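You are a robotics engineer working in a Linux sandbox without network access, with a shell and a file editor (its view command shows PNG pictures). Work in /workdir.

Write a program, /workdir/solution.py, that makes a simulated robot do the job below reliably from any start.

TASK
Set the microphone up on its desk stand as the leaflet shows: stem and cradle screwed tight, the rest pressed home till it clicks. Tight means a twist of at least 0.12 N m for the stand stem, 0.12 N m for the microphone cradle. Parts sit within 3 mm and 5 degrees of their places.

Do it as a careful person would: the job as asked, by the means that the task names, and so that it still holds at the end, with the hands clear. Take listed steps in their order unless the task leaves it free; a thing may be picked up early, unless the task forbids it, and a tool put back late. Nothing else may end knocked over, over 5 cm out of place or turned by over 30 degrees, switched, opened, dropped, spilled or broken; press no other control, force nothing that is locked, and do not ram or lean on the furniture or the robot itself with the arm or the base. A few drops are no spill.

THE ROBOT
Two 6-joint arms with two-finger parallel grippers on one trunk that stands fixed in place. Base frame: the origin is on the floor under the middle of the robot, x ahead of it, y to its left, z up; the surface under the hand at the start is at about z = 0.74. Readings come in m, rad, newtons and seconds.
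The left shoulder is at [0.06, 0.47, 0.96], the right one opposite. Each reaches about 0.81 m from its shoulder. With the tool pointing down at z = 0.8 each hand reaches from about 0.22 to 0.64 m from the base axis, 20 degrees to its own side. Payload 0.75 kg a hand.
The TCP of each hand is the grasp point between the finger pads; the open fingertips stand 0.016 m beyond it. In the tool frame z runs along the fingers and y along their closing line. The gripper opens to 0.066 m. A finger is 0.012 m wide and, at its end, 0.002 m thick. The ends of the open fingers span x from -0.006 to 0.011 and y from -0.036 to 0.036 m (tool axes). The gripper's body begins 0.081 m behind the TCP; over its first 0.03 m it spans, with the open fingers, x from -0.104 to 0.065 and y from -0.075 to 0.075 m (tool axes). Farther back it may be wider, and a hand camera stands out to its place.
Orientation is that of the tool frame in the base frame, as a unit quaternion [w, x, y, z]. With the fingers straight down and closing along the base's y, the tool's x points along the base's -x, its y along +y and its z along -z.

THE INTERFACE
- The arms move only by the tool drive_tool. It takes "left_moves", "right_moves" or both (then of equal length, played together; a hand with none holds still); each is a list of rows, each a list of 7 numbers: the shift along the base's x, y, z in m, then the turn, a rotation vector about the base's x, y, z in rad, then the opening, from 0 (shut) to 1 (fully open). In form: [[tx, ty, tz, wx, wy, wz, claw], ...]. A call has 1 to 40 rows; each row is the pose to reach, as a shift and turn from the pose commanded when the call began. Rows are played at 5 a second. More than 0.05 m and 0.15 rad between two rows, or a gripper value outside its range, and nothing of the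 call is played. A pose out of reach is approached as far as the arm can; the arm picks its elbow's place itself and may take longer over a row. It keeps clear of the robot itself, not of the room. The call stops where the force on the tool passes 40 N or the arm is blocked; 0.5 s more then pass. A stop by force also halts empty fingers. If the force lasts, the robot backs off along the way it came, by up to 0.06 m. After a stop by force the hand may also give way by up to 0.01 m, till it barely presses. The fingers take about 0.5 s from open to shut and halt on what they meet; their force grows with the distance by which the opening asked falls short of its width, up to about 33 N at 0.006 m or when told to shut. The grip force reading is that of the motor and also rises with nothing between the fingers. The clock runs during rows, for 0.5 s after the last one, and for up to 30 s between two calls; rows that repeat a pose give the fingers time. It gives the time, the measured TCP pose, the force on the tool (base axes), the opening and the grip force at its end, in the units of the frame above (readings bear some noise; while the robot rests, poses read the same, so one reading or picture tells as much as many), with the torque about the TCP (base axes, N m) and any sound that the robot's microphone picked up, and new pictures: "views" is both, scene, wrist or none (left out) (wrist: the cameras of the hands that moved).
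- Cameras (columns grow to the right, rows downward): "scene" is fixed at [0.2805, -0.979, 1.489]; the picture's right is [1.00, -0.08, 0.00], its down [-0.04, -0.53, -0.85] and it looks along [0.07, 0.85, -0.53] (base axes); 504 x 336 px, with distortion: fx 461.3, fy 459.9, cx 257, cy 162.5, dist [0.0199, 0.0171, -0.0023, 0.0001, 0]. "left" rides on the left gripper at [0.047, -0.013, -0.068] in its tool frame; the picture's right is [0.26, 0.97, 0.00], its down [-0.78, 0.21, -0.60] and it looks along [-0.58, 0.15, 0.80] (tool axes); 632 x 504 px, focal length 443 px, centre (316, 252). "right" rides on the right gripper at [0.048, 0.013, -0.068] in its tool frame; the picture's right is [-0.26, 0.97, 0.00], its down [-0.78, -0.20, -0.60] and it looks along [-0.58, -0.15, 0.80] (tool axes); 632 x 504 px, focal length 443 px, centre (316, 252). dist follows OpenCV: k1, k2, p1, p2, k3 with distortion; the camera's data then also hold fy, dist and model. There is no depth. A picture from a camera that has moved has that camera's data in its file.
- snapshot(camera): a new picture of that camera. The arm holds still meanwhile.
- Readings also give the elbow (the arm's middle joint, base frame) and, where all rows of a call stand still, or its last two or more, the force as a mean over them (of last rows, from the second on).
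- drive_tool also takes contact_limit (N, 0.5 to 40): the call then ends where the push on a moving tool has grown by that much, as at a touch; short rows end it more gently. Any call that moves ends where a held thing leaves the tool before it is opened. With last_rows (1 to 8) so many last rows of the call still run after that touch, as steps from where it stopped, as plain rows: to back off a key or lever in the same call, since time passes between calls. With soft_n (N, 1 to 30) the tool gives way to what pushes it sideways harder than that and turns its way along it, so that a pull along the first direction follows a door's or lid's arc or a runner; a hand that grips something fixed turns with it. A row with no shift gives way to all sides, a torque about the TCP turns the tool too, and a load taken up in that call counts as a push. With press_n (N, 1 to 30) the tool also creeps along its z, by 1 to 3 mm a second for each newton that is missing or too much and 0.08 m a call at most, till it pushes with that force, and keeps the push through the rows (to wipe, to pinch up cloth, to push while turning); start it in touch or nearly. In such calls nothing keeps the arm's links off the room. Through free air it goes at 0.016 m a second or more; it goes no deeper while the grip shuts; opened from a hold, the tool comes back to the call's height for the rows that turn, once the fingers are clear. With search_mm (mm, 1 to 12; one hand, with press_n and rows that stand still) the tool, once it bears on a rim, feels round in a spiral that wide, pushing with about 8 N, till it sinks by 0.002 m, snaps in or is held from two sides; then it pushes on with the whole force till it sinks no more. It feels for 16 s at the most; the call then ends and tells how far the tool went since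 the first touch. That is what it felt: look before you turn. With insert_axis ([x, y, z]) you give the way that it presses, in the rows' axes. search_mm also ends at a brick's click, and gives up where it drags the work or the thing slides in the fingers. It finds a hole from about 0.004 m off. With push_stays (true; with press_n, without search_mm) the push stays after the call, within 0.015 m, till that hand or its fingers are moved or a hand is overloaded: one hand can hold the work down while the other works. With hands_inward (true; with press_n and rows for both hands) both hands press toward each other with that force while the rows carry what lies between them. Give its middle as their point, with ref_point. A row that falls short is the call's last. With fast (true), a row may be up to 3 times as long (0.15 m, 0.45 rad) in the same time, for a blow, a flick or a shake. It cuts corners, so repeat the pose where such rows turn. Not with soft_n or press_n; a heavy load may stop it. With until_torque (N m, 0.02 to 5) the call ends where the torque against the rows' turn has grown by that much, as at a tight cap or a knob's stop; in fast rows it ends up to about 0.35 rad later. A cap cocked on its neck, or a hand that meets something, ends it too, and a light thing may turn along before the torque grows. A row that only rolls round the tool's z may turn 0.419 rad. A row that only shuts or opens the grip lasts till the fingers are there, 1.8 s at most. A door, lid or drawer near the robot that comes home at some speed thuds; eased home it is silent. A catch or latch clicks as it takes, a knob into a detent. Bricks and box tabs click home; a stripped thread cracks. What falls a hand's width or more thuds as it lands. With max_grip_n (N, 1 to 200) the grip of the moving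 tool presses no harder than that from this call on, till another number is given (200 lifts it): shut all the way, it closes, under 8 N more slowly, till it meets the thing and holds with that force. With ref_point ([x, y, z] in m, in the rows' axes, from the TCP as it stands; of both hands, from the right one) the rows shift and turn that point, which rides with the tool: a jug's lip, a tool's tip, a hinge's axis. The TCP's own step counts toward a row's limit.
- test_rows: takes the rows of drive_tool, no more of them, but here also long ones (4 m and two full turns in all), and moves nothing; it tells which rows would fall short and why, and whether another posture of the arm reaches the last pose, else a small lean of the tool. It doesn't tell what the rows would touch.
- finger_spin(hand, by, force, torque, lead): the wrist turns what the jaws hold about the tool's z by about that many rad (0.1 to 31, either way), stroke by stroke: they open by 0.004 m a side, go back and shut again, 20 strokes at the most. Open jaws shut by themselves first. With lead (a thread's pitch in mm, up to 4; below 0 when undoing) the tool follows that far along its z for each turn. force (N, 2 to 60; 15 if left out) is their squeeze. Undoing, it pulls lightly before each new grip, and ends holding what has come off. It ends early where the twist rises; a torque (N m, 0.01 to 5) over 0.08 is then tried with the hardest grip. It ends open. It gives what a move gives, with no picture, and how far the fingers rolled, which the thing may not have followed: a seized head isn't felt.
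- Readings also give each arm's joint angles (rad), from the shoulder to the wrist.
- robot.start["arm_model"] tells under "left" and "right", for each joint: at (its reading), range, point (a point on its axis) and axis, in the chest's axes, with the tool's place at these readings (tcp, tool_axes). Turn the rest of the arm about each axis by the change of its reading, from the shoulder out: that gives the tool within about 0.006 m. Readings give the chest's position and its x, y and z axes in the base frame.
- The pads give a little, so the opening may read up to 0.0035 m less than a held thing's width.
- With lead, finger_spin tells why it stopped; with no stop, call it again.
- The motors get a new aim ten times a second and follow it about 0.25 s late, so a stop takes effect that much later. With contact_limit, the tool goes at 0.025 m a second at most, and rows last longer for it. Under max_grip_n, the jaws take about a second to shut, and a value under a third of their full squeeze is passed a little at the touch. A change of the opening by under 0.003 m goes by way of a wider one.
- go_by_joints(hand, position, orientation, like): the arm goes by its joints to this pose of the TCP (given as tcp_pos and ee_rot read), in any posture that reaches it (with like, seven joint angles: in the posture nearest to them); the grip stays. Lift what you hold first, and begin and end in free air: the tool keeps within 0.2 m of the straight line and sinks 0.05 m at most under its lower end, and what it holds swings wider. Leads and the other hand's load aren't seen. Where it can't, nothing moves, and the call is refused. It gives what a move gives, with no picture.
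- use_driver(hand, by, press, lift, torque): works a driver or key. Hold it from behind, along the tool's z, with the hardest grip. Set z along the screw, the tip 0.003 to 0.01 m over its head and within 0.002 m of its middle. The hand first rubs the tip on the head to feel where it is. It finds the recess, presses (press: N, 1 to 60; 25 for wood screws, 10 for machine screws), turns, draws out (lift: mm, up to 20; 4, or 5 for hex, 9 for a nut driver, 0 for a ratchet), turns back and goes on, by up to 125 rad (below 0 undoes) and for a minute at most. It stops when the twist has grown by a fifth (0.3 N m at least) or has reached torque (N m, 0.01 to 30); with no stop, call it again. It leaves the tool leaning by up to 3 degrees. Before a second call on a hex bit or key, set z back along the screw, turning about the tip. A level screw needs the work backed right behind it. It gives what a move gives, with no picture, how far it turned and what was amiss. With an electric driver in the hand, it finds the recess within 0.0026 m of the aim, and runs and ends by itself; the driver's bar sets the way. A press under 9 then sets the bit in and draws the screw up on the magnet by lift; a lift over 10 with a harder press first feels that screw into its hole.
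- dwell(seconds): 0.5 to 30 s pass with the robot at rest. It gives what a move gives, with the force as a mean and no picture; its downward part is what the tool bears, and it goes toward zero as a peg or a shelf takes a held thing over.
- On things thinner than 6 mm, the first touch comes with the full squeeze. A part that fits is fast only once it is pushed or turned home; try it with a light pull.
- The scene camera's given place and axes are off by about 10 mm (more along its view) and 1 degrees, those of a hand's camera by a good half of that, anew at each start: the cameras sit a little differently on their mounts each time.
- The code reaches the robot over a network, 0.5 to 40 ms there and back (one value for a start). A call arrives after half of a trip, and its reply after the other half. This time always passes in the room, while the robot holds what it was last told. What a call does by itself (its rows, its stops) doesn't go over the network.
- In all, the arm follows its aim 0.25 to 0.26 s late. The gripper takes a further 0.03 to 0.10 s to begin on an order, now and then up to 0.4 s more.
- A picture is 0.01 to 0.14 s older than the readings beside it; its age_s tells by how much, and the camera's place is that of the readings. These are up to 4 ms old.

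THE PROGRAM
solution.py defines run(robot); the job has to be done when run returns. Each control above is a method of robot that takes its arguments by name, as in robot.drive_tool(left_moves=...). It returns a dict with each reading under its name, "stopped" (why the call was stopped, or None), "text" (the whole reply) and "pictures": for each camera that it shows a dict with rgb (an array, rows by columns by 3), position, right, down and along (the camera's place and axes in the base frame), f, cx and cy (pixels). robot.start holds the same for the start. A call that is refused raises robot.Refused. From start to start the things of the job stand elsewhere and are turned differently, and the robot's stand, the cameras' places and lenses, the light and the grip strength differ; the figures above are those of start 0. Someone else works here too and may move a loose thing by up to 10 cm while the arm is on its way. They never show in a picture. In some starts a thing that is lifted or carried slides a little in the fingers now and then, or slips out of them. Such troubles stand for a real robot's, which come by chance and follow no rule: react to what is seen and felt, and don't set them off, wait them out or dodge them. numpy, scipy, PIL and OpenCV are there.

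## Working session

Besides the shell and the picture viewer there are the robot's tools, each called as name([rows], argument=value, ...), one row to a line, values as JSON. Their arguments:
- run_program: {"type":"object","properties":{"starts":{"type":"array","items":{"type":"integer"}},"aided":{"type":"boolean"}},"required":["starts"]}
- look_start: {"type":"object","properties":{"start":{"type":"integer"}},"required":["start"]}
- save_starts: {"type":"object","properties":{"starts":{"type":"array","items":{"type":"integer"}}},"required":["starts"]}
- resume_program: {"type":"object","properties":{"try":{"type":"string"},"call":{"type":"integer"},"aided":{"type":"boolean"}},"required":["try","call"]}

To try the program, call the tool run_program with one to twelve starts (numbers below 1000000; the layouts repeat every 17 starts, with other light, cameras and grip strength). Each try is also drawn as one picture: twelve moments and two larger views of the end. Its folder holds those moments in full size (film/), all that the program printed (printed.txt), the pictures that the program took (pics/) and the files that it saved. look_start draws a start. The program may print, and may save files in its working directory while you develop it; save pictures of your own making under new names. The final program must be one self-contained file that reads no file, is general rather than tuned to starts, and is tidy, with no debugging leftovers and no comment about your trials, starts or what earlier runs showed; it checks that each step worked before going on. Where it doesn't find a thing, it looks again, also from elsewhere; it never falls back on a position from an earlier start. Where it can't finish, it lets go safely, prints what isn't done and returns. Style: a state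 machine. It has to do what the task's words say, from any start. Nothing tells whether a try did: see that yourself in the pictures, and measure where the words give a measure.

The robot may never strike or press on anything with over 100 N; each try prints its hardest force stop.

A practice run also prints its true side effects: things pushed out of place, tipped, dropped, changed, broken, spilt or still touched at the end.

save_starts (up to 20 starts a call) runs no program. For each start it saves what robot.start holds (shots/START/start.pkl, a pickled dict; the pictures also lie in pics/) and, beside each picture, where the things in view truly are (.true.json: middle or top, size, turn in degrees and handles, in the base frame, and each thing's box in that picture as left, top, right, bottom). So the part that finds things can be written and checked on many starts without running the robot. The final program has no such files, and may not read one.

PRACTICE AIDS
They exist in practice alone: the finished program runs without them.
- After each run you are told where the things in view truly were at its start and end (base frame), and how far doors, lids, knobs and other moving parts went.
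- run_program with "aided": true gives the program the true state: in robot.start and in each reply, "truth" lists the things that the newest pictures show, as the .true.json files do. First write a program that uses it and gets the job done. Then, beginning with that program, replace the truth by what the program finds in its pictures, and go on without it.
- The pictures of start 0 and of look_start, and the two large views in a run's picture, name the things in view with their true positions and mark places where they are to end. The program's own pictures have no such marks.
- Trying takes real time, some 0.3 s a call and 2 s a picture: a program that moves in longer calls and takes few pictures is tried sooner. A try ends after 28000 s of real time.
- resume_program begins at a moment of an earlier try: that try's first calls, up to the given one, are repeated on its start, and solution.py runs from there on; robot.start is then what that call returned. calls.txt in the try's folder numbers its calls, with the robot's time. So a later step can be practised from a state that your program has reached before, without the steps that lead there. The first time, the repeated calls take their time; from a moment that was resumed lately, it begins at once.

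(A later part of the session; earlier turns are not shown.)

```bash
cd /workdir && cat src/50_world*
```

```text
# ---------------------------------------------------------------- what is known of the arms and the things

ARM_ERROR = np.r_[4 * MM, 4 * MM, 4 * MM, 0.006, 0.006, 0.01,
                  np.radians([0.8, 0.6, 0.7, 2.5, 1.6, 2.5]),
                  5 * MM, 5 * MM, 7 * MM, 0.008, 0.008, 0.008]
ARM_INDEX = {"left": np.arange(18), "right": np.arange(18, 36)}
VIEW_ERROR = np.array([0.25 * MM] * 3 + [0.0006] * 3)
SEEN, CLEARLY_SEEN = 0.22, 0.34
FRESH = np.array([7, 7, 0.2, 0.25, 0.25, 3])


def doubt(across, up=0.1 * MM, lean=0.001, yaw=0.001):
    """How far off a pose may be, along and about its own axes."""
    return np.array([across, across, up, lean, lean, yaw])


ON_TABLE, ON_STAND, IN_HAND = "on the table", "on the stand", "in a hand"
UNREST = {ON_TABLE: doubt(1.5 * MM, 0.5 * MM, 0.004, 0.03), ON_STAND: doubt(1.2 * MM, 2 * MM, 0.006),
          IN_HAND: doubt(1.2 * MM, 1.5 * MM, 0.012, 0.03)}
SHIFTS = {ON_TABLE: grid(*[[-0.004, 0, 0.004]] * 2, *[[0]] * 4),
          ON_STAND: grid(*[[-0.003, 0, 0.003]] * 3, *[[0]] * 3),
          IN_HAND: grid(*[[-0.003, 0, 0.003]] * 2, np.arange(-0.012, 0.005, 0.004), *[[0]] * 3)}


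@dataclass(eq=False)
class Spot:
    """A pose that a thing kept for a while: in the room, or in the axes of the tool on one side."""
    guess: np.ndarray
    index: np.ndarray
    rest: str
    side: str


class World:
    """A joint estimate of both arms' errors (stand, joint zeros, camera mount) and of the things' poses."""

    def __init__(self):
        self.x, self.spread = np.zeros(36), np.tile(ARM_ERROR, 2)
        self.views, self.things, self.lost, self.mounts = [], {}, {}, {}

    def stand(self, side):
        return pose(SHOULDER[side]) @ twist(self.x[ARM_INDEX[side][:6]]) @ pose(-SHOULDER[side])

    def zeros(self, side):
        return self.x[ARM_INDEX[side][6:12]]

    def tool(self, side, q):
        return self.stand(side) @ chain(side, q + self.zeros(side))[0]

    def joints(self, side, T, near=np.zeros(6)):
        return solve_joints(side, inverse(self.stand(side)) @ T, near) - self.zeros(side)

    def mount(self, side):
        return self.mounts[side] @ twist(self.x[ARM_INDEX[side][12:]])

    def camera(self, view):
        return self.tool(view.side, view.q) @ view.on_tool @ twist(self.x[ARM_INDEX[view.side][12:]])

    def new_spot(self, T, rest, side, spread):
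        if rest != IN_HAND:
            T = pose([*T[:2, 3], TABLE if rest == ON_TABLE else T[2, 3]], spin(2, yaw_of(T)))
        self.x, self.spread = np.r_[self.x, np.zeros(6)], np.r_[self.spread, UNREST[rest] * spread]
        return Spot(T, len(self.x) - 6 + np.arange(6), rest, side)

    def put(self, name, T, rest=ON_TABLE, side=None, spread=1.0, offset=pose()):
        """Gives a thing a spot of its own."""
        self.things[name] = self.new_spot(T, rest, side, spread), offset

    def fix(self, name, to, offset):
        self.things[name] = self.things[to][0], offset

    def group(self, name):
        """A thing and all that is fixed together with it, each with its pose in their spot's axes."""
        return {other: offset for other, (spot, offset) in self.things.items() if spot is self.things[name][0]}

    def renew(self, name, T, spread=1.0):
        """Gives a thing's whole group a new spot."""
        old = self.things[name][0]
        spot = self.new_spot(T, old.rest, old.side, spread)
        self.things.update({other: (spot, offset) for other, offset in self.group(name).items()})
        return spot

    def lose(self, name, place):
        """Forgets a thing's group, except where it was last and how it hangs together."""
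        self.lost[name] = place, self.group(name)
        for other in self.lost[name][1]:
            del self.things[other]

    def spot_pose(self, spot):
        return spot.guess @ twist(self.x[spot.index])

    def where(self, name):
        """A thing's pose in the room, or in the tool's axes while it is held."""
        spot, offset = self.things[name]
        return self.spot_pose(spot) @ offset

    def held_by(self, name):
        return self.things[name][0].side

    def solids(self, without=()):
        standing = [name for name in self.things if name not in without and not self.held_by(name)]
        return Solids.join(SHAPES[name].solids.placed(self.where(name)) for name in standing)

    def add(self, view):
        self.mounts.setdefault(view.side, view.on_tool)
        view.mask_fingers(self.mount(view.side))
        self.views.append(view)
        for old in self.views[-25:-24]:
            old.maps = {}
        return view

    def linearise(self, view, tolerance):
        """A view's share of the normal equations, with the view's own small pose error taken out."""
        side = view.side
        camera, mount, stand = self.camera(view), self.mount(side), self.stand(side)
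        _, points, axes = chain(side, view.q + self.zeros(side))
        moves = np.hstack([adjoint(pose(SHOULDER[side])),
                           adjoint(stand) @ np.hstack([np.cross(points, axes), axes]).T, adjoint(camera)])
        spots = [spot for spot in view.sightings if spot]
        index = np.concatenate([ARM_INDEX[side]] + [spot.index for spot in spots])
        H = np.diag(np.r_[np.zeros(len(index)), VIEW_ERROR ** -2])
        g = np.zeros(len(H))
        for spot, seen in view.sightings.items():
            J = np.zeros((6, len(H)))
            T = self.spot_pose(spot) if spot else pose()
            if spot and not spot.side:
                J[:, :18] = -adjoint(inverse(T)) @ moves
                J[:, -6:] = J[:, 12:18]
                T = inverse(camera) @ T
            else:
                T = inverse(mount) @ T
                J[:, 12:18] = -adjoint(inverse(T))
            if spot:
                first = 18 + 6 * spots.index(spot)
                J[:, first:first + 6] = np.eye(6)
            d = untwist(inverse(seen.T) @ T)
            seen.misfit = (d - seen.best) @ seen.H @ (d - seen.best)
            weight = 1 / (1 + seen.misfit / tolerance)
            H += weight * J.T @ seen.H @ J
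            g += weight * J.T @ (seen.b - seen.H @ d)
        share = H[:-6, -6:] @ np.linalg.inv(H[-6:, -6:])
        return index, H[:-6, :-6] - share @ H[-6:, :-6], g[:-6] - share @ g[-6:], self.x[index]

    def solve(self, tolerance=60.0):
        H, g = np.diag(self.spread ** -2), -self.x / self.spread ** 2
        for view in self.views:
            if not view.block or np.abs(self.x[view.block[0]] - view.block[3]).max() > 0.001:
                view.block = self.linearise(view, tolerance)
            index, block, pull, at = view.block
            H[np.ix_(index, index)] += block
            g[index] += pull - block @ (self.x[index] - at)
        self.x = self.x + np.linalg.solve(H, g)

    def before_camera(self, view, name):
        """The pose of a thing's spot in a camera's axes."""
        spot = self.things[name][0]
        return inverse(self.mount(view.side) if spot.side else self.camera(view)) @ self.spot_pose(spot)

    def edges(self, view, name, T):
        """The edges that a thing's group shows when its spot is at T before the camera, in the spot's axes."""
        mount, group = self.mount(view.side), self.group(name)
        solids = {other: SHAPES[other].solids.placed((T if other in group else self.before_camera(view, other)) @ offset)
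                  for other, (spot, offset) in self.things.items() if spot.side in (None, view.side)}
        edges = []
        for member, offset in group.items():
            points, tangents, kinds = SHAPES[member].outline(inverse(T @ offset)[:3, 3])
            near = apply(T @ offset, points)
            others = Solids.join(solid for other, solid in solids.items() if other != member)
            seen = ~(others.hides(np.zeros(3), near) | fingers_hide(view.width, mount[:3, 3], apply(mount, near)))
            edges.append((apply(offset, points[seen]), tangents[seen] @ offset[:3, :3].T, kinds[seen]))
        return [np.concatenate(x) for x in zip(*edges)]

    def follow(self, view, name, T, reaches, loose):
        """Pulls a spot before the camera on to the edges in one picture. Returns the last Sighting or None."""
        seen = None
        for reach in reaches:
            seen = view.measure(T, *self.edges(view, name, T), reach, loose)
            if not seen:
                break
            T = T @ twist(seen.best)
        return seen

    def observe(self, views, reaches=(5, 4, 3)):
        """Fits all things that stand in the room to the views and updates the estimate."""
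        standing = {spot: name for name, (spot, _) in self.things.items() if not spot.side}
        for reach in reaches:
            for view in views:
                view.sightings, view.block = {}, None
                for spot, name in standing.items():
                    T = self.before_camera(view, name)
                    far = reach * np.linalg.norm(T[:3, 3]) / view.focal
                    seen = self.follow(view, name, T, [reach], doubt(far, far, 0.02, 0.05))
                    if seen and seen.quality > SEEN:
                        view.sightings[spot] = seen
            self.solve()

    def in_view(self, view, name):
        T = self.before_camera(view, name)
        pixels, _, usable = view.edge_pixels(T, *self.edges(view, name, T)[:2])
        return (usable & ((pixels > 8) & (pixels < view.size - 8)).all(1)).sum() >= 40

    def quality(self, view, name):
        """How well a thing's edges show in a view about where it is believed to be (None if out of sight)."""
        seen = self.follow(view, name, self.before_camera(view, name), (5, 3), doubt(0.5 * MM, 0.3 * MM, 0.003, 0.01))
        return seen.quality if seen and seen.count >= 30 else None

    def shows(self, views, name):
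        """The usual quality of a thing in those views that have it in sight, or None."""
        qualities = [quality for view in views if (quality := self.quality(view, name)) is not None]
        return np.median(qualities) if qualities else None

    def refit(self, view, name):
        """Fits a thing anew to a close view, also a little off where it is expected. Returns whether it shows."""
        spot, expected, best = self.things[name][0], self.before_camera(view, name), None
        for shifts in ([np.zeros(6)], SHIFTS[spot.rest]):
            for shift in shifts:
                seen = self.follow(view, name, expected @ twist(shift), (12, 8, 5, 3), UNREST[spot.rest])
                if seen and (not best or seen.quality > best.quality + 0.01):
                    best = seen
            if best and best.quality > CLEARLY_SEEN:
                break
        if not best or best.quality < SEEN:
            return False
        found = self.spot_pose(spot) @ inverse(expected) @ best.T @ twist(best.best)
        guess = spot.guess if spot.rest == IN_HAND else self.spot_pose(spot)
        moved = (np.abs(untwist(inverse(guess) @ found)) > 2.5 * UNREST[spot.rest]).any()
        spot = self.renew(name, found if moved else guess)
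        self.x[spot.index] = untwist(inverse(spot.guess) @ found)
        view.sightings[spot], view.block = best, None
        self.solve()
        return True

    def fit_mount(self, views):
        """Finds where a camera sits from the fingers, which stay put in its pictures while all else moves."""
        stack = np.array([view.rgb for view in views])
        light = stack.max((0, 3))
        dark = cv2.morphologyEx(np.uint8(light < 0.55 * np.percentile(light, 75)), cv2.MORPH_OPEN, round_kernel(3))
        plain = np.full_like(stack[0], 200)
        for contour in sorted(cv2.findContours(dark, cv2.RETR_EXTERNAL, cv2.CHAIN_APPROX_SIMPLE)[0],
                              key=cv2.contourArea)[-2:]:
            cv2.fillConvexPoly(plain, cv2.convexHull(contour), (30, 30, 30))
        still = self.add(copy.copy(views[-1]))
        for image, reaches in ((plain, (70, 50, 30, 20, 10, 6)), (stack.mean(0), (4, 3))):
            still.rgb, still.maps = image, {}
            for reach in reaches:
                mount = self.mount(still.side)
                seen = still.measure(inverse(mount), *still.finger_outline(mount), reach, ARM_ERROR[12:] * 2)
                still.sightings, still.block = {None: seen}, None
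                self.solve(np.inf)
        for view in views:
            view.mask_fingers(self.mount(view.side))
        return seen.quality > 0.3

    def spot_disc(self, view):
        """Looks for the base as a dark disc on the wood, which works while the camera's pose is still rough."""
        step, corner = 0.004, np.array([0.15, -0.5, TABLE + 0.006])
        cells = corner + step * grid(np.arange(150), np.arange(250), [0])
        back = inverse(self.camera(view))
        pixels = view.project(apply(back, cells))
        wood, shown = view.lookup(view.wood(), pixels)
        red = view.lookup(view.rgb[..., 0], pixels)[0]
        dark = ~wood & (red < 0.75 * np.median(red[wood & shown]) if (wood & shown).any() else False)
        wood, dark, shown = (np.float32(x & shown).reshape(150, 250) for x in (wood, dark, shown))
        radius = np.hypot(*np.mgrid[-20:21, -20:21]) * step
        best, found = 0.6, None
        for scale in (0.86, 0.93, 1.0, 1.07, 1.15):
            score = 1.0
            for image, inner, outer in ((dark, 0.035, 0.055), (wood, 0.061, 0.07)):
                kernel = np.float32((radius > inner * scale) & (radius < outer * scale))
                share = [cv2.filter2D(x, -1, kernel / kernel.sum(), borderType=cv2.BORDER_CONSTANT)
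                         for x in (image, shown)]
                score = score * share[0] / np.maximum(share[1], 0.7)
            if score.max() > best:
                best, found = score.max(), back @ pose(cells[score.argmax()] - 0.006 * scale * Z)
                found[:3, 3] /= scale
        if found is None:
            return None
        mount = self.mount(view.side)
        for reach in (10, 8, 6, 4, 3, 3):
            edges = SHAPES["disc"].outline(inverse(found)[:3, 3])
            shown = ~fingers_hide(view.width, mount[:3, 3], apply(mount @ found, edges[0]))
            seen = view.measure(found, *(x[shown] for x in edges), reach, doubt(0.01, 0.01, 0.03))
            if not seen:
                return None
            found = found @ twist(seen.best)
        return seen if seen.quality > 0.5 and seen.count > 50 else None

    def anchor(self, views):
        """A first correction of the arms from the base's disc alone. Returns the views that agree on it."""
        discs = {view: seen for view in views if (seen := self.spot_disc(view))}
        if len(discs) < 4:
            return []
        middle = np.median([(self.camera(view) @ seen.T)[:3, 3] for view, seen in discs.items()], 0)
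        self.put("base", pose(middle), spread=FRESH * [5, 5, 1, 1, 1, 0.01])
        for view, seen in discs.items():
            view.sightings = {self.things["base"][0]: seen}
        for tolerance in (1e4, 3e3, 1e3, 300, 100, 30, 30):
            for view in discs:
                view.block = None
            self.solve(tolerance)
        return [view for view, seen in discs.items() if seen.misfit < 150]

    def scan(self, shape, views, stance, cells, reach):
        """For a shape in a stance at each of the cells, how well the views show its edges."""
        total, count = np.zeros(len(cells)), np.zeros(len(cells))
        tiles = np.round((cells[:, :2] - cells[:, :2].mean(0)) / 0.06) @ [1000, 1]
        for view in views:
            camera = self.camera(view)
            for tile in np.unique(tiles):
                inside = np.flatnonzero(tiles == tile)
                middle = cells[inside].mean(0)
                T = inverse(camera) @ shifted(stance, middle)
                if (np.abs(view.project(T[:3, 3]) - view.centre) > view.size * 0.8).any():
                    continue
                points, tangents, _ = shape.outline(inverse(T)[:3, 3])
                _, normals, usable = view.edge_pixels(T, points, tangents)
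                keep = np.flatnonzero(usable)
                keep = keep[np.linspace(0, len(keep) - 1, min(len(keep), 70)).astype(int)]
                near = np.float32(apply(T, points[keep])) + np.float32((cells[inside] - middle) @ camera[:3, :3])[:, None]
                edge, shown = view.lookup(view.edge_maps(reach), view.project(near), direction_bin(normals[keep]))
                total[inside] += (edge * shown).sum(1) / max(len(keep), 1) / 100
                count[inside] += shown.sum(1) / max(len(keep), 1)
        return total / (count + 0.15 * len(views))

    def search(self, shape, views, stances, middle, span, step=0.003, reach=3, apart=()):
        """The best pose of a shape within span of the middle, off the things named apart, and its score."""
        cells = middle * [1, 1, 0] + grid(*(np.arange(-s, s + 1e-6, step) for s in span), [TABLE])
        taken = self.solids([name for name in self.things if name not in apart])
        cells = cells[taken.distance(cells + 0.01 * Z) > 0.008]
        scores = np.array([self.scan(shape, views, stance, cells, reach) for stance in stances])
        i, j = np.unravel_index(scores.argmax(), scores.shape)
        return shifted(stances[i], cells[j]), scores[i, j]
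```

```bash
cd /workdir && cat src/60_room* src/70_hand*
```

```text
# ---------------------------------------------------------------- keeping clear of things

FINGER_BALLS = np.array([[1, 1, 12.5, 2.5], [7, 1, 12.5, 2.5], [-1, 3.5, 5, 4], [7, 3.5, 5, 4],
                         [-3, 6, -6, 6], [8, 6, -6, 6], [-6, 10.5, -22, 9], [8, 10.5, -22, 9],
                         [-9, 15, -40, 13], [9, 15, -40, 13], [-10, 14, -62, 14], [10, 14, -62, 14]]) * MM
BODY_BALLS = np.array([[x, y, -96, 16] for x in (-14, 14) for y in (-62, -38, -13, 13, 38, 62)]
                      + [[-83, 0, -105, 32], [-45, 0, -115, 26], [52, 0, -77, 22], [38, 0, -102, 20],
                         [0, 0, -128, 36], [0, 0, -165, 34], [0, 0, -200, 34]]) * MM
LOAD_BALLS = {
    "stem": [[0, 0, 12, 15], [0, 0, 35, 10], [0, 0, 55, 10], [0, 0, 73, 9]],
    "cradle": [[0, 0, 11, 13], [0, 0, 31, 25]],
    "body": [[0, 0, z, 16] for z in (14, 36, 58, 80, 104)],
    "grille": [[0, 0, 17, 20], [0, 0, 34, 19]],
    "shield": ([[0, 0, 14, 7], [0, 0, 33, 11], [0, 0, 54, 11]] + [[0, 0, z, 6] for z in range(75, 170, 15)]
               + [[0, 34 * np.cos(a), 209 + 34 * np.sin(a), 9] for a in np.arange(14) * np.pi / 7]),
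}
ROBOT_BODY = Solids([pose((-0.12, 0, 0.6)), pose((-0.2, 0, 1.2))] + [pose(p) for p in SHOULDER.values()],
                    [(0.3, 0.7, 0.235), (0.2, 0.25, 0.5), (0.08, 0.08, 0.12), (0.08, 0.08, 0.12)],
                    [False, False, True, True])
CLUTTER_CORNER, CLUTTER_STEP, CLUTTER_CELLS = np.array([0.1, -0.7, TABLE + 0.005]), 0.01, (80, 141, 34)


class Room:
    """Distances from an arm to the table, the job's things, the other arm and whatever else stands about."""

    def __init__(self, world):
        self.world, self.hands, self.clutter = world, {}, None
        self.random = np.random.default_rng(1)

    def map_clutter(self, views):
        """Counts as taken all space up to 0.18 m over the table through which no view saw bare wood."""
        world = self.world
        cells = CLUTTER_CORNER + CLUTTER_STEP * grid(*map(np.arange, CLUTTER_CELLS[:2] + (18,)))
        free = np.zeros(len(cells), bool)
        for view in views:
            near = apply(inverse(world.camera(view)), cells)
            bare = cv2.morphologyEx(np.uint8(view.wood()), cv2.MORPH_OPEN, round_kernel(4)) > 0
            wood, shown = view.lookup(bare, view.project(near))
            free |= wood & shown & (near[:, 2] > 0.05)
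        free |= world.solids().distance(cells) < 0.03
        free |= cells[:, 0] < 0.22
        height = (np.cumsum(free.reshape(CLUTTER_CELLS[:2] + (18,)), 2) == 0).sum(2)
        height = ndimage.grey_closing(ndimage.grey_opening(height, 2), 4)
        taken = np.arange(CLUTTER_CELLS[2]) < height[..., None]
        self.clutter = (ndimage.distance_transform_edt(~taken) - ndimage.distance_transform_edt(taken)) * CLUTTER_STEP

    def arm_solids(self, side, q, width):
        """An arm from its elbow on, as boxes and a cylinder."""
        T, points, _ = chain(side, q + self.world.zeros(side))
        along = unit(points[4] - points[2])
        forearm = pose((points[2] + points[4]) / 2, rot(unit(np.cross(Z, along)) * np.arccos(along[2])))
        blocks = np.array([[2, -2, 13, 14, 17], [0, -50, 22, 28, 31], [-20, -105, 96, 78, 30],
                           [50, -80, 25, 25, 25], [0, -175, 38, 38, 60]]) * MM
        blocks[:2, 3] += width / 2
        solids = Solids([*(T @ pose(blocks[:, :1] * X + blocks[:, 1:2] * Z)), forearm],
                        [*blocks[:, 2:], (0.04, 0.04, 0.18)], [False] * 5 + [True])
        return solids.placed(self.world.stand(side))

    def other_arm(self, side):
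        """The other arm as it stands, with what it holds."""
        hand = next(hand for hand in self.hands.values() if hand.side != side)
        solids = self.arm_solids(hand.side, hand.q, hand.width)
        return solids + SHAPES[hand.load[0]].solids.placed(hand.tool @ hand.load[1]) if hand.load else solids

    def unsure(self):
        """The space in which the missing things may stand."""
        lost = self.world.lost.values()
        heights = [max(offset[2, 3] + SHAPES[name].height for name, offset in group.items()) for _, group in lost]
        return Solids([pose([*place[:2], TABLE]) for place, _ in lost], [(0.14, 0.14, h) for h in heights], [True] * len(lost))

    def clearance(self, side, Q, width, load=None, touching=(), extra=Solids()):
        """The least distance to any obstacle in each posture.

        load is a held thing's name and its pose in the tool's axes. The fingers' ends and the load may
        come near the things named in touching, and the load near the table if "table" is among them.
        """
        world = self.world
        good = within_range(Q)
        out = np.full(len(Q), -1.0)
        if not good.any():
            return out
        T, points, _ = chain(side, Q[good] + world.zeros(side))
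        finger = FINGER_BALLS + [0, width / 2, 0, 0]
        balls = np.vstack([finger, finger * [1, -1, 1, 1], BODY_BALLS])
        is_load = np.zeros(len(balls), bool)
        if load:
            held = np.array(LOAD_BALLS[load[0]]) * MM
            balls = np.vstack([balls, np.c_[apply(load[1], held[:, :3]), held[:, 3]]])
            is_load = np.arange(len(balls)) >= len(is_load)
        forearm = points[:, 4:5] + np.linspace(0.15, 1, 6)[:, None] * (points[:, 2:3] - points[:, 4:5])
        centres = apply(world.stand(side), np.concatenate([apply(T, balls[:, :3]), forearm], 1))
        radii, is_load = np.r_[balls[:, 3], [0.036] * 6], np.r_[is_load, [False] * 6]
        may_touch = is_load | np.r_[balls[:, 2] > -0.05, [False] * 6]
        distance = centres[..., 2] - TABLE
        if "table" in touching:
            distance[:, is_load] = 1
        away = [*touching, load and load[0]]
        touched = [name for name in world.things if name not in touching or name == away[-1]]
        for solids, which in ((world.solids(away) + ROBOT_BODY + extra, slice(None)),
                              (world.solids(touched), ~may_touch)):
            some = centres[:, which]
            distance[:, which] = np.minimum(distance[:, which], solids.distance(some.reshape(-1, 3)).reshape(some.shape[:2]))
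        if self.clutter is None:
            other = centres[..., 2] - (TABLE + 0.26)
        else:
            index = np.moveaxis((centres - CLUTTER_CORNER) / CLUTTER_STEP, -1, 0)
            other = ndimage.map_coordinates(self.clutter, index, order=1, mode="nearest")
            other += np.maximum(index[2] - CLUTTER_CELLS[2], 0) * CLUTTER_STEP + 0.01 * may_touch
        out[good] = (np.minimum(distance, other) - radii).min(1)
        return out

    def route(self, side, start, goal, width, load=None, touching=()):
        """Postures between which straight moves of the joints are clear, or None. A load stays about as it leans."""
        world = self.world
        ends = np.array([np.clip(start, JOINT_LOW + 1e-3, JOINT_HIGH - 1e-3), goal])
        tools = world.tool(side, ends)
        extra = self.other_arm(side) + self.unsure()
        at_ends = self.clearance(side, ends, width, load, touching, extra)

        def passable(Q):
            T = world.tool(side, Q)
            gone = np.linalg.norm(T[:, None, :3, 3] - tools[:, :3, 3], axis=2)
            needed = np.minimum(0.018, (at_ends - 0.002 + 0.15 * gone).min(1))
            good = self.clearance(side, Q, width, load, touching, extra) >= needed
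            return good & (lean_of(T @ load[1]) < lean_of(tools @ load[1]).max() + 0.3) if load else good

        def between(a, b):
            return np.linspace(a, b, 3 + int(np.abs(b - a) @ [0.6, 0.6, 0.45, 0.2, 0.2, 0.1] / 0.015))

        if passable(between(*ends)).all():
            return ends
        for count in (150, 500):
            along = np.clip(self.random.uniform(-0.3, 1.3, (count, 1)), 0, 1)
            Q = ends[0] + along * (ends[1] - ends[0])
            T = world.tool(side, Q)
            reach = self.random.uniform(0.02, 0.25, (count, 1))
            shift = reach * unit(self.random.normal(size=(count, 3)) * 0.6 + Z * 0.8
                                 + 0.5 * unit(SHOULDER[side] - T[:, :3, 3]) - 0.5 * T[:, :3, 2])
            turn = spin(2, self.random.normal(size=count) * reach[:, 0] * 2)
            Q = world.joints(side, pose(T[:, :3, 3] + shift, turn @ T[:, :3, :3]), Q)
            Q = Q[within_range(Q)]
            nodes = np.vstack([ends, Q[passable(Q)][:120]])
            cost = np.linalg.norm((nodes[:, None] - nodes) * [0.6, 0.6, 0.45, 0.2, 0.2, 0.1], axis=2) + 0.03
            checked = set()
            for _ in range(250):
                length, before = csgraph.dijkstra(cost, indices=0, return_predecessors=True)
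                if not np.isfinite(length[1]):
                    break
                path = [1]
                while path[0]:
                    path.insert(0, before[path[0]])
                for a, b in zip(path, path[1:]):
                    if (a, b) not in checked and not passable(between(nodes[a], nodes[b])).all():
                        cost[a, b] = cost[b, a] = 0
                        break
                    checked.add((a, b))
                else:
                    return nodes[path]
        return None
# ---------------------------------------------------------------- moving one hand

STIFFNESS = np.array([43, 265, 227, 10.4, 37, 10.4])
PLAY = np.array([2.3, 3.5, 6, 2, 2, 2]) * 0.001
NOTICED = np.array([0.7, 1.5, 1.5, 2, 2, 2]) * 0.001
SAG = np.array([0, 0.039, 0.023, 0.03, 0.03, 0])


class Trouble(Exception):
    """A step could not be carried out."""


class Missing(Trouble):
    """A thing is not where it was believed to be."""

    def __init__(self, name):
        super().__init__(f"the {name} is not where it was")
        self.name = name


class Hand:
    """One arm. Its aim is kept ahead of the wanted posture by the sag and the friction of each joint."""

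    def __init__(self, robot, side, world, room):
        self.robot, self.side, self.world, self.room = robot, side, world, room
        room.hands[side] = self
        self.clicked = False
        self.read(robot.start)
        self.claw = min(1.0, self.width / FULL_OPENING)
        self.lead, self.unsure = self.slack(self.q)[0], np.ones(6, bool)

    def read(self, reply):
        side = self.side
        q = np.delete(reply[f"{side}_joint angles"], 2) * JOINT_SIGN[side]
        T = chain(side, q)[0]
        error = np.r_[reply[f"{side}_tcp_pos"] - T[:3, 3],
                      unrot(from_quaternion(reply[f"{side}_ee_rot"]) @ T[:3, :3].T)]
        weight = np.array([3, 3, 3, 1, 1, 1])
        J = jacobian(side, q) * weight[:, None]
        self.q = q + np.linalg.solve(J.T @ J + np.eye(6), J.T @ (weight * error))
        self.listen(reply)
        self.width = reply[f"{side}_gripper_width"]
        self.force = np.array(reply[f"{side}_wrist_force"])
        self.twist = -np.array(reply[f"{side}_wrist_torque"]) @ T[:3, 2]

    def listen(self, reply):
        self.clicked |= any(sound in str(reply.get("heard")) for sound in ("snap", "click"))

    @property
    def tool(self):
        return self.world.tool(self.side, self.q)

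    @property
    def load(self):
        held = [name for name in self.world.things if self.world.held_by(name) == self.side]
        return (held[0], self.world.where(held[0])) if held else None

    def joints(self, T, near=None):
        return self.world.joints(self.side, T, self.q if near is None else near)

    def slack(self, q):
        """The lead that each joint needs against gravity, and against its friction."""
        T, points, axes = chain(self.side, q)
        sag = SAG * np.cross(axes, (T[:3, 3] + points[4]) / 2 - points)[:, 2]
        return sag, PLAY + np.abs(sag) * [0, 0.5, 0, 0, 0, 0]

    def drive(self, aims, claws=None, **options):
        """Plays joint aims as rows from the present aim."""
        start, rows = chain(self.side, self.q + self.lead)[0], []
        for T, claw in zip(chain(self.side, np.array(aims))[0], claws or [self.claw] * len(aims)):
            rows.append([*(T[:3, 3] - start[:3, 3]), *unrot(T[:3, :3] @ start[:3, :3].T), claw])
        reply = self.robot.drive_tool(**{f"{self.side}_moves": np.array(rows).tolist()}, **options)
        self.read(reply)
        self.claw, self.lead = rows[-1][6], aims[-1] - self.q
        if reply["stopped"] or "press_n" in options:
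            self.lead, self.unsure[:] = self.slack(self.q)[0] * ("now the measured one" not in reply["text"]), True
        return reply

    def follow(self, Q, push=0.0, hold=0, **options):
        """Moves through postures. push is a downward force to be added at each of them."""
        start, last, way, aims = self.q, self.q, np.zeros(6), []
        for q in Q:
            sag, play = self.slack(q)
            moved = np.abs(q - last) > NOTICED
            way, last = np.where(moved, np.sign(q - last), way), np.where(moved, q, last)
            bend = -push * jacobian(self.side, q)[2] / STIFFNESS
            aims.append(q + sag + bend + play * np.clip(way + 2 * bend / play, -1, 1))
        reply = self.drive(aims + aims[-1:] * hold, **options)
        if not (push or reply["stopped"]):
            moved = (self.q - start) * way > 0.003
            self.lead += moved * np.where(self.unsure, 1, 0.4) * (sag + play * way - self.lead)
            self.lead = np.clip(self.lead, sag - play - 0.008, sag + play + 0.008)
            self.unsure &= ~moved
        return reply

    def line(self, T, step=0.012):
        """The postures on a straight line to a tool pose."""
        start, Q = self.tool, [self.q]
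        shift, turn = T[:3, 3] - start[:3, 3], unrot(T[:3, :3] @ start[:3, :3].T)
        count = 1 + int(max(np.linalg.norm(shift) / step, np.linalg.norm(turn) / 0.1))
        for part in np.arange(1, count + 1) / count:
            Q.append(self.joints(pose(start[:3, 3] + part * shift, rot(part * turn) @ start[:3, :3]), Q[-1]))
        if not np.isfinite(Q).all() or count > 38:
            raise Trouble(f"the {self.side} hand cannot go straight there")
        return Q[1:]

    def move(self, T, step=0.012, **options):
        return self.expect_free(self.follow(self.line(T, step), **options))

    def settle(self, T, point=(0, 0, 0), within=MM, step=0.012):
        """Goes straight to a pose and corrects until a point of the tool is within reach of its place."""
        for attempt in range(8):
            error = apply(self.tool, np.array([point]))[0] - apply(T, np.array([point]))[0]
            turned = np.linalg.norm(unrot(self.tool[:3, :3] @ T[:3, :3].T))
            if np.linalg.norm(error * [1, 1, 0.35]) < within * (1 + attempt / 10) and turned < 0.025:
                return
            self.move(T, step, hold=1)

    def expect_free(self, reply):
        if reply["stopped"]:
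            raise Trouble(f"the {self.side} hand was stopped: {reply['stopped']}")
        return reply

    def travel(self, goal, touching=()):
        """Goes to a posture by a clear route."""
        for _ in range(3):
            load = self.load
            route = self.room.route(self.side, self.q, goal, self.width, load, touching)
            if route is None:
                raise Trouble(f"no clear route for the {self.side} hand")
            Q = []
            for a, b in zip(route, route[1:]):
                T = chain(self.side, np.linspace(a, b, 21))[0]
                pace = max(np.linalg.norm(np.diff(T[:, :3, 3], axis=0), axis=1).max() / (0.025 if load else 0.036),
                           max(np.linalg.norm(unrot(u[:3, :3] @ v[:3, :3].T)) for u, v in zip(T, T[1:])) / 0.115,
                           np.abs(b - a).max() / 20 / 0.13)
                speed = np.minimum(1, np.arange(1, int(20 * pace) + 5) / 3)
                speed = np.minimum(speed, speed[::-1])
                Q += list(a + (np.cumsum(speed) / speed.sum())[:, None] * (b - a))
            for part in np.array_split(Q, 1 + len(Q) // 26):
                self.expect_free(self.follow(part))
            if np.abs(self.q - goal).max() < 0.15:
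                return
            if np.abs(self.q - goal)[3] > 1.5:
                self.untangle()
        raise Trouble(f"the {self.side} arm does not take the posture asked")

    def untangle(self):
        """Turns a wrist that has flipped over back, high above the table."""
        self.move(shifted(self.tool, Z * np.clip(TABLE + 0.4 - self.tool[2, 3], 0, 0.2)))
        T = chain(self.side, self.q)[0]
        like = np.insert(solve_joints(self.side, T) * JOINT_SIGN[self.side], 2, 0)
        turn = unrot(T[:3, :3])
        angle = np.linalg.norm(turn)
        self.read(self.robot.go_by_joints(hand=self.side, position=T[:3, 3].tolist(), like=like.tolist(),
                                          orientation=[np.cos(angle / 2), *(np.sin(angle / 2) * unit(turn))]))
        self.lead, self.unsure[:] = self.slack(self.q)[0], True

    def roll(self, angle, step, hold=0, **options):
        """Turns the last joint alone; any push stays as it is."""
        angles = np.linspace(0, angle, 2 + int(abs(angle) / step))[1:]
        aims = list(self.q + self.lead + np.outer(angles, np.eye(6)[5]))
        return self.drive(aims + aims[-1:] * hold, **options)

    def push(self, force):
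        return self.follow([self.q], force, hold=2)

    def feel_in(self):
        """Presses down and feels round for the hole."""
        self.drive([self.q + self.lead] * 3, press_n=8, search_mm=5, insert_axis=[0, 0, -1])

    def back_off(self, distance):
        self.move(self.tool @ pose(-distance * Z))

    def withdraw(self, shift):
        """Goes straight as far along a shift as the way gets no tighter."""
        T = shifted(self.tool, np.linspace(0, 1, 11)[:, None] * shift)
        Q = self.joints(T)
        free = self.room.clearance(self.side, Q, self.width, self.load, extra=self.room.other_arm(self.side))
        reached = np.argmin(np.r_[free >= min(free[0] - 0.003, 0.008), False]) - 1
        if reached > 0 and within_range(Q[reached]):
            self.follow(self.line(T[reached]))

    def grip(self, width):
        """Opens or shuts the fingers to a width; 0 grips with full force."""
        self.claw = min(1.0, width / FULL_OPENING)
        return self.drive([self.q + self.lead] * 2)

    def view(self):
        reply = self.robot.snapshot(camera=self.side)
        self.listen(reply)
        return self.world.add(View(self.side, reply["pictures"][self.side], self.q, self.width))

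    def sees(self, tools, points):
        """Which points of the room the camera would see from each tool pose, past the fingers and the load."""
        mount, model = self.world.mount(self.side), self.world.views[0]
        on_tool = apply(inverse(tools), points).reshape(-1, 3)
        near = apply(inverse(mount), on_tool)
        seen = (np.abs(model.project(near) - model.centre) < model.size / 2 - 15).all(1) & (near[:, 2] > 0.04)
        seen &= ~fingers_hide(self.width - 0.004, mount[:3, 3], on_tool)
        if self.load:
            seen &= ~SHAPES[self.load[0]].solids.placed(self.load[1]).hides(mount[:3, 3], on_tool)
        return seen.reshape(len(tools), -1)
```

```bash
cd /workdir && cat src/72_scout* src/74_plan*
```

```text
# ---------------------------------------------------------------- finding the things

WORK_MIDDLE = np.array([0.46, 0.0, TABLE])
WORK_SPAN = (0.24, 0.32)


def turned(step, end=2 * np.pi):
    return pose(R=spin(2, np.arange(0, end, step)))


class Scout:
    """Chooses where to look from, and finds the things."""

    def __init__(self, world, room, hands):
        self.world, self.room, self.hands = world, room, hands
        self.random = np.random.default_rng(2)

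    def park(self, hand):
        side = np.sign(SHOULDER[hand.side][1])
        goal = hand.joints(pose((0.27, 0.47 * side, TABLE + 0.37), pointing(0, 0.1)), np.zeros(6))
        if np.abs(goal - hand.q).max() > 0.1:
            hand.travel(goal)

    def use(self, hand):
        """Gets the other hand out of the way."""
        for other in self.hands.values():
            if other is not hand:
                self.park(other)
        return hand

    def overviews(self, hand, aim, ranges, count=4000):
        """Clear postures from which the camera looks down at about the aim."""
        toward = aim - SHOULDER[hand.side]
        heading = np.arctan2(toward[1], toward[0]) + self.random.uniform(-1.3, 1.3, count)
        along = pointing(heading, self.random.uniform(0.15, 0.85, count))[..., 2]
        R = pointing(heading, np.arccos(-along[:, 2]), self.random.uniform(-1.1, 1.1, count))
        R = R @ spin(2, yaw_of(self.world.mount(hand.side)))
        distance = self.random.uniform(*ranges, (count, 1))
        eyes = aim + self.random.normal(size=(count, 3)) * [0.2, 0.2, 0] * distance - along * distance
        Q = hand.joints(pose(eyes, R) @ inverse(self.world.mount(hand.side)), np.zeros(6))[eyes[:, 0] > 0.2]
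        Q = Q[within_range(Q) & (Q[:, 4] > 0.35) & (np.abs(Q[:, 3]) < 1.3) & (Q[:, 2] > 0.55)][:600]
        return Q[self.room.clearance(hand.side, Q, hand.width, hand.load, extra=self.room.unsure()) > 0.025]

    def tour(self, hand, aim, cells, seen, count, ranges):
        """Takes pictures of the aim from unlike postures, covering the cells that were seen least."""
        Q = self.overviews(hand, aim, ranges)
        if not len(Q):
            return []
        tools = self.world.tool(hand.side, Q)
        covered = hand.sees(tools, cells)
        centred = hand.sees(tools, aim + grid([-0.05, 0.05], [-0.05, 0.05], [0.01])).mean(1)
        views, weight = [], [2, 2, 1.5, 1.5, 1.5, 0.7]
        for _ in range(count):
            earlier = np.array([view.q for view in self.world.views[-20:] if view.side == hand.side] + [hand.q])
            unlike = np.linalg.norm((Q[:, None] - earlier) * weight, axis=2)
            gain = covered @ 0.5 ** seen / (0.5 ** seen).sum()
            best = np.argmax(2 * gain + 0.5 * np.minimum(unlike.min(1), 1.6) - 0.12 * unlike[:, -1] + 2 * centred)
            hand.travel(Q[best])
            views.append(hand.view())
            seen += covered[best]
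        return views

    def survey(self):
        """Looks the table over with both hands, corrects the arms' readings and finds the things."""
        world = self.world
        aim, views = WORK_MIDDLE, []
        offsets = grid(*(np.linspace(-s, s, 9) for s in WORK_SPAN), [0.03])
        seen = np.zeros(len(offsets))
        for hand in self.hands.values():
            self.use(hand).grip(FULL_OPENING)
            own = []
            for count in (2, 5):
                own += self.tour(hand, aim, aim * [0, 1, 0] + WORK_MIDDLE + offsets, seen, count, (0.34, 0.52))
                discs = [(world.camera(view) @ disc.T)[:3, 3] for view in views + own if (disc := world.spot_disc(view))]
                aim = np.r_[np.median(discs, 0)[:2], TABLE] if discs else aim
            if not world.fit_mount(own):
                raise Trouble(f"the {hand.side} camera does not show its fingers")
            views += own
        agreed = world.anchor(views)
        if min(sum(view.side == side for view in agreed) for side in self.hands) < 4:
            raise Missing("base")
        T, _ = world.search(SHAPES["base"], views, turned(0.1), world.where("base")[:3, 3], (0, 0))
        world.renew("base", T, FRESH)
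        world.observe(views)
        middle = WORK_MIDDLE + T[:3, 3] * Y
        for name in ("shield", "cradle", "grille", "body", "stem"):
            world.lost[name] = middle, {name: pose()}
            self.locate(name, views, WORK_SPAN)
        world.observe(views, (3,))
        self.room.map_clutter(views)

    def locate(self, name, views, span):
        """Searches the views for a missing thing, and notes its place if its edges bear that out."""
        world = self.world
        middle, group = world.lost[name]
        known = dict(world.things)
        rough = SHAPES[{"shield": "rod", "base": "disc"}.get(name, name)]
        T, _ = world.search(rough, views, [pose()], middle, span, 0.004, 3, ["holder"] * (name == "shield"))
        if rough is not SHAPES[name]:
            T, _ = world.search(SHAPES[name], views, turned(0.05), T[:3, 3], (0.002, 0.002), 0.002, 3, known)
        world.put(name, T, spread=FRESH)
        for other, offset in ({"holder": pose()} if name == "shield" else group).items():
            world.fix(other, name, offset)
        world.observe(views, (4,))
        if (world.shows(views, name) or 0) > CLEARLY_SEEN:
            del world.lost[name]
        else:
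            world.things = known
            world.observe(views, (4,))
        return name not in world.lost

    def find(self, name):
        """Looks for a missing thing: near its last place first, then from elsewhere and farther afield."""
        middle = self.world.lost[name][0] * [1, 1, 0] + TABLE * Z
        hands = sorted(self.hands.values(), key=lambda hand: (bool(hand.load), np.linalg.norm(SHOULDER[hand.side] - middle)))
        views = []
        for attempt, span in enumerate((0.125, 0.2, 0.35)):
            cells = middle + grid(*[np.linspace(-span, span, 7)] * 2, [0.03])
            own = self.tour(self.use(hands[attempt % 2]), middle, cells, np.zeros(len(cells)), 3 + attempt, (0.3, 0.46))
            self.world.observe(own)
            views += own
            if views and self.locate(name, views, (span, span)):
                return
        raise Trouble(f"the {name} cannot be found")

    def inspect(self, name):
        """Looks at a part on the stand from two sides, and whether the things about are still in their places."""
        world, T = self.world, self.world.where(name)
        hand = min(self.hands.values(), key=lambda hand: np.linalg.norm(hand.tool[:3, 3] - T[:3, 3]))
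        hand.grip(FULL_OPENING)
        points = np.vstack([T[:3, 3] + grid([0], [0], [0, 0.05]), apply(world.where("base"), grid([-0.04, 0.06], [-0.04, 0.04], [0.01]))])
        views = self.tour(hand, points[:3].mean(0), points, np.zeros(len(points)), 2, (0.24, 0.34))
        if not views:
            raise Trouble(f"the {name} cannot be looked at")
        for view in views:
            self.fit(view, "base", name)
        for other in set(world.things) - {"holder", name, *world.group("base")}:
            if (world.shows(views, other) or 1) < SEEN / 2:
                world.lose(other, world.where(other)[:3, 3])

    def peek(self, hand, T, name, points):
        """Looks at points of a thing from the clear pose nearest to a tool pose that has them in view."""
        shift = self.random.normal(size=(3000, 3)) * self.random.uniform(0, 0.06, (3000, 1))
        pitch, yaw = self.random.uniform(-0.1, 0.7, 3000), self.random.normal(size=3000) * 0.15
        tools = pose(T[:3, 3] + shift, spin(2, yaw) @ T[:3, :3] @ spin(1, pitch))
        Q = hand.joints(tools, hand.joints(T, np.zeros(6)))
        score = hand.sees(tools, points).mean(1) - 3 * np.linalg.norm(shift, axis=1) - 0.4 * np.hypot(pitch, yaw)
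        best = np.argsort(np.where(within_range(Q) & (Q[:, 2] > 0.5), -score, 9))[:400]
        clear = self.room.clearance(hand.side, Q[best], hand.width, hand.load) > 0.015
        if not clear.any():
            raise Trouble(f"the {name} cannot be looked at")
        hand.travel(Q[best[clear][0]])
        self.glance(hand, name)

    def glance(self, hand, *names):
        """Takes a close picture and fits a thing to it, and the others named if they are in view."""
        self.fit(hand.view(), *names)

    def fit(self, view, *names):
        for name in names:
            if (name == names[0] or self.world.in_view(view, name)) and not self.world.refit(view, name):
                raise Missing(name)
# ---------------------------------------------------------------- choosing a hand and a grasp

@dataclass(frozen=True)
class Part:
    """A part's place in the base's axes, and how it is gripped.

    Lowered on to its partner, it can meet the rim at entry over its seat, and is past the rim at inside.
    """
    partner: str
    seat: np.ndarray
    entry: float
    inside: float
    grip: float
    width: float
    tilts: tuple
    turning_grip: tuple = None


PARTS = {
    "stem": Part("base", pose(Z * 0.021), 0.0089, 0.0058, 0.04, 0.0178, (0, 0.3, 0.6, 0.9, 1.2), (0.011, 0.0283)),
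    "cradle": Part("stem", pose(Z * 0.0908), 0.0102, 0.0067, 0.029, 0.0448, (0, 0.3, 0.6, 0.9), (0.028, 0.0448)),
    "body": Part("cradle", pose(Z * 0.112), 0.026, 0.02, 0.062, 0.0298, (0.6, 0.3, 0.9, 1.2)),
    "grille": Part("body", pose(Z * 0.197), 0.034, 0.024, 0.024, 0.036, (0.6, 0.9, 0.3)),
    "shield": Part("base", pose((0.0601, 0, 0.013)), 0.014, 0.009, 0.078, 0.0065, (1.25, 1.4)),
}
SOCKET, SOCKET_WIDTH = np.array([0.0601, 0, 0.028]), 0.0214
PAD = np.array([2.5, 0, 6]) * MM
BACK_OFF, LIFT, HOVER = 0.06, 0.04, 0.016
HEADINGS = np.arange(72) * np.pi / 36
UPPER_GRIP, GAP, LONGEST_STROKE = 0.128, 0.018, 2.9


def grasps(point, headings, tilt):
    """Tool poses, in a thing's axes, that have a point of it between the pads."""
    return pose(point, pointing(headings, tilt)) @ pose(-PAD)


def opening_for(width):
    return min(FULL_OPENING, width + 0.03)


def backed(tools, distance=BACK_OFF):
    return tools @ pose(-distance * Z)


def standing_off(tools, distance=BACK_OFF):
    """Poses short of a grasp from which the camera has the thing well in view."""
    return tools @ pose((0.018, 0, -distance))


def ease(Q):
    """How easy postures are, up to 1: under 0 at a joint's end, at full stretch or with a straight wrist."""
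    margin = np.minimum(Q - JOINT_LOW, JOINT_HIGH - Q).min(-1)
    worst = np.min([margin / 0.25 - 0.2, (Q[..., 2] - 0.48) / 0.35, (np.abs(Q[..., 4]) - 0.15) / 0.35], 0)
    return np.nan_to_num(np.minimum(worst, 1), nan=-1)


class Planner:
    """Rates the ways to take hold of things and to bring them to their places."""

    def __init__(self, world, room, hands):
        self.world, self.room, self.hands = world, room, hands

    def rate(self, hand, tools, passed, width, touching, load=None, extra=Solids()):
        """How good each tool pose is to work at (not at all up to 0), given the poses passed on the way."""
        Q = hand.joints(tools, np.zeros(6))
        score = ease(Q)
        for T in (tools, *passed):
            good = score > 0
            P = hand.joints(T[good], Q[good])
            free = self.room.clearance(hand.side, P, width, load, touching, extra)
            score[good] = np.min([score[good], (free - 0.002) / 0.016, ease(P) + 0.4], 0)
        return np.where(score > 0, score + 0.2 * np.nan_to_num(np.cos(Q[:, 3] / 2) * np.cos(Q[:, 5] / 2)), -9)

    def rate_picks(self, hand, name, holds):
        tools = self.world.where(name) @ holds
        passed = standing_off(tools), backed(tools, BACK_OFF / 2), shifted(tools, LIFT * Z)
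        return self.rate(hand, tools, passed, opening_for(PARTS[name].width), (name,))

    def rate_places(self, hand, name, hold, turns):
        """Rates seating a part that is held in one way, turned about its axis by each of the turns."""
        part = PARTS[name]
        tools = self.world.where("base") @ part.seat @ pose(R=spin(2, turns)) @ hold
        passed = [shifted(tools, Z * (part.entry + HOVER)), backed(tools), backed(tools, BACK_OFF / 2)]
        score = self.rate(hand, tools, passed, opening_for(part.width), (name,))
        above = shifted(tools, Z * (part.entry + HOVER))
        carried = self.rate(hand, above, [], part.width, (part.partner, "base"), (name, inverse(hold)))
        return np.minimum(score, carried + 0.3)

    def seat_turns(self, name):
        return np.array([0, np.pi]) if name == "shield" else HEADINGS

    def picks(self, hand, name, height):
        """All grasps of a part at one height, in its axes, and how good they are for taking it up."""
        holds = np.vstack([grasps(Z * height, HEADINGS, tilt) for tilt in PARTS[name].tilts])
        return holds, self.rate_picks(hand, name, holds)

    def seatable(self, hand, name):
        """How good each of the usual grasps of a part is for seating it."""
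        part, scores = PARTS[name], []
        for tilt in part.tilts:
            score = self.rate_places(hand, name, grasps(Z * part.grip, 0.0, tilt), HEADINGS)
            scores += list(np.maximum(score, np.roll(score, 36))) if name == "shield" else [score.max()] * 72
        return np.array(scores)

    def pick(self, name):
        """The best hand and grasp to take a part up with; if possible one with which it can also be seated."""
        part, options = PARTS[name], []
        rank = np.repeat(np.arange(len(part.tilts)), len(HEADINGS))
        for hand in self.hands.values():
            holds, picks = self.picks(hand, name, part.grip)
            places = self.seatable(hand, name)
            worst = np.minimum(picks, places)
            score = worst + 0.2 * (picks + places) - 0.12 * rank
            options += [(score[i], hand, holds[i]) for i in np.flatnonzero(worst > 0)]
            if name == "shield":
                holds, picks = self.picks(hand, name, UPPER_GRIP)
                options += [(0.7 * picks[i], hand, holds[i]) for i in np.flatnonzero(picks > 0)]
        if not options:
            raise Trouble(f"no hand can take up the {name}")
        return max(options, key=lambda option: option[0])[1:]

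    def place(self, hand, name):
        """The best turn about its axis with which to seat a held part, or None."""
        hold, turns = inverse(self.world.where(name)), self.seat_turns(name)
        if hold[2, 3] > PARTS[name].grip + 0.035 and name == "shield":
            return None
        score = self.rate_places(hand, name, hold, turns)
        return pose(R=spin(2, turns[score.argmax()])) if score.max() > 0 else None

    def hand_over(self, giver, taker, name):
        """A posture in which the giver holds a part out, and the grasp with which the other hand takes it."""
        world, held = self.world, self.world.where(name)
        holds = np.vstack([grasps(Z * PARTS[name].grip, HEADINGS, tilt) for tilt in PARTS[name].tilts])
        places = self.seatable(taker, name)
        holds, places = holds[places > 0], places[places > 0]
        cells = grid([0.34, 0.4, 0.46], np.arange(-0.15, 0.16, 0.05), [0.86, 0.94, 1.02], HEADINGS[::3])
        poses = pose(cells[:, :3], spin(2, cells[:, 3]))
        tools = poses @ inverse(held)
        giving = np.minimum(self.rate(giver, tools, [backed(tools)], 0.04, (), (name, held)), 1)
        reaching = ease(taker.joints(poses[:, None] @ holds, np.zeros(6)))
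        apart = -((poses[:, None] @ holds)[..., :3, 2] * tools[:, None, :3, 2]).sum(-1)
        promise = np.minimum(giving[:, None], np.minimum(reaching, places)) + 0.5 * np.minimum(apart, 0.7)
        options = []
        for i in np.argsort(-promise.max(1))[:25]:
            q = giver.joints(tools[i], np.zeros(6))
            if giving[i] > 0:
                extra = self.room.arm_solids(giver.side, q, 0.04) + SHAPES[name].solids.placed(poses[i])
                clear = self.rate(taker, standing_off(poses[i] @ holds), [], 0.04, (), extra=extra)
                taking = self.rate(taker, poses[i] @ holds, [], 0.04, (), extra=self.room.arm_solids(giver.side, q, 0.04))
                score = np.min([clear, taking, places], 0) + 0.1 * places
                options.append((min(score.max(), giving[i] + 0.1), q, holds[score.argmax()]))
        best = max(options, key=lambda option: option[0], default=[0])
        if best[0] <= 0:
            raise Trouble(f"the {name} cannot be handed over")
        return best[1:]

    def upright_posture(self, hand, name, T):
        height = PARTS[name].turning_grip[0] + PAD[2]
        return hand.joints(pose(T[..., :3, 3] + Z * height, pointing(0, 0)), np.zeros(6)) * [1, 1, 1, 1, 1, 0]

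    def stroke(self, name):
        """The hand that can turn a part on the stand furthest with its tool upright, and the range of its roll."""
        for margin, least in ((0.015, 18), (0.008, 12), (0.003, 6)):
            for hand in self.hands.values():
                Q = np.tile(self.upright_posture(hand, name, self.world.where(name)), (55, 1))
                Q[:, 5] = np.linspace(-2.7, 2.7, 55)
                if ease(Q[27]) > 0:
                    free = self.room.clearance(hand.side, Q, PARTS[name].turning_grip[1] + GAP, None, (name, "base", "stem"))
                    labels, _ = ndimage.label(free > margin)
                    rolls = Q[labels == np.bincount(labels, labels > 0).argmax(), 5]
                    if labels.any() and len(rolls) >= least:
                        spare = max(0, rolls[-1] - rolls[0] - LONGEST_STROKE) / 2
                        return hand, rolls[0] + spare, rolls[-1] - spare
        return None

    def upright_ease(self, T):
        """How easily the better hand gets upright over the cradle's seat, for poses of the base."""
        return np.max([ease(self.upright_posture(hand, "cradle", shifted(T @ PARTS["cradle"].seat, 0.007 * Z)))
                       for hand in self.hands.values()], 0)

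    def base_shift(self):
        """The least shift of the base over free table that brings it within easy reach of an upright hand."""
        T, others = self.world.where("base"), self.world.solids(self.world.group("base"))
        shifts = grid(np.arange(-0.15, 0.1501, 0.005), np.arange(-0.15, 0.1501, 0.005), [0])
        length = np.linalg.norm(shifts, axis=1)
        free = np.min([others.distance(apply(T, np.array([[x, 0, 0.01]])) + part * shifts) - radius
                       for x, radius in ((0, 0.055), (0.06, 0.016)) for part in (0.25, 0.5, 0.75, 1)], 0)
        easy = self.upright_ease(shifted(T, shifts))
        score = np.minimum(easy, 0.6) + 15 * np.minimum(free, 0.02) - 4 * length - 40 * np.maximum(length - 0.04, 0)
        score[(easy < 0.15) | (free < 0.004)] = -np.inf
        if not np.isfinite(score.max()):
            raise Trouble("the base cannot be brought within reach")
        return shifts[score.argmax()]

    def drag(self, shift):
        """The best hand and grasp on the base's socket for shifting the base."""
        holds = np.vstack([grasps(SOCKET, HEADINGS[::18], tilt) for tilt in (0.1, 0.35, 0.6, 0.85)])
        tools = self.world.where("base") @ holds
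        passed = standing_off(tools), shifted(tools, shift), shifted(backed(tools), shift)
        scores = {hand: self.rate(hand, tools, passed, SOCKET_WIDTH + GAP, ("base",)) for hand in self.hands.values()}
        hand = max(scores, key=lambda hand: scores[hand].max())
        if scores[hand].max() <= 0:
            raise Trouble("no hand can take hold of the base")
        return hand, holds[scores[hand].argmax()]
```

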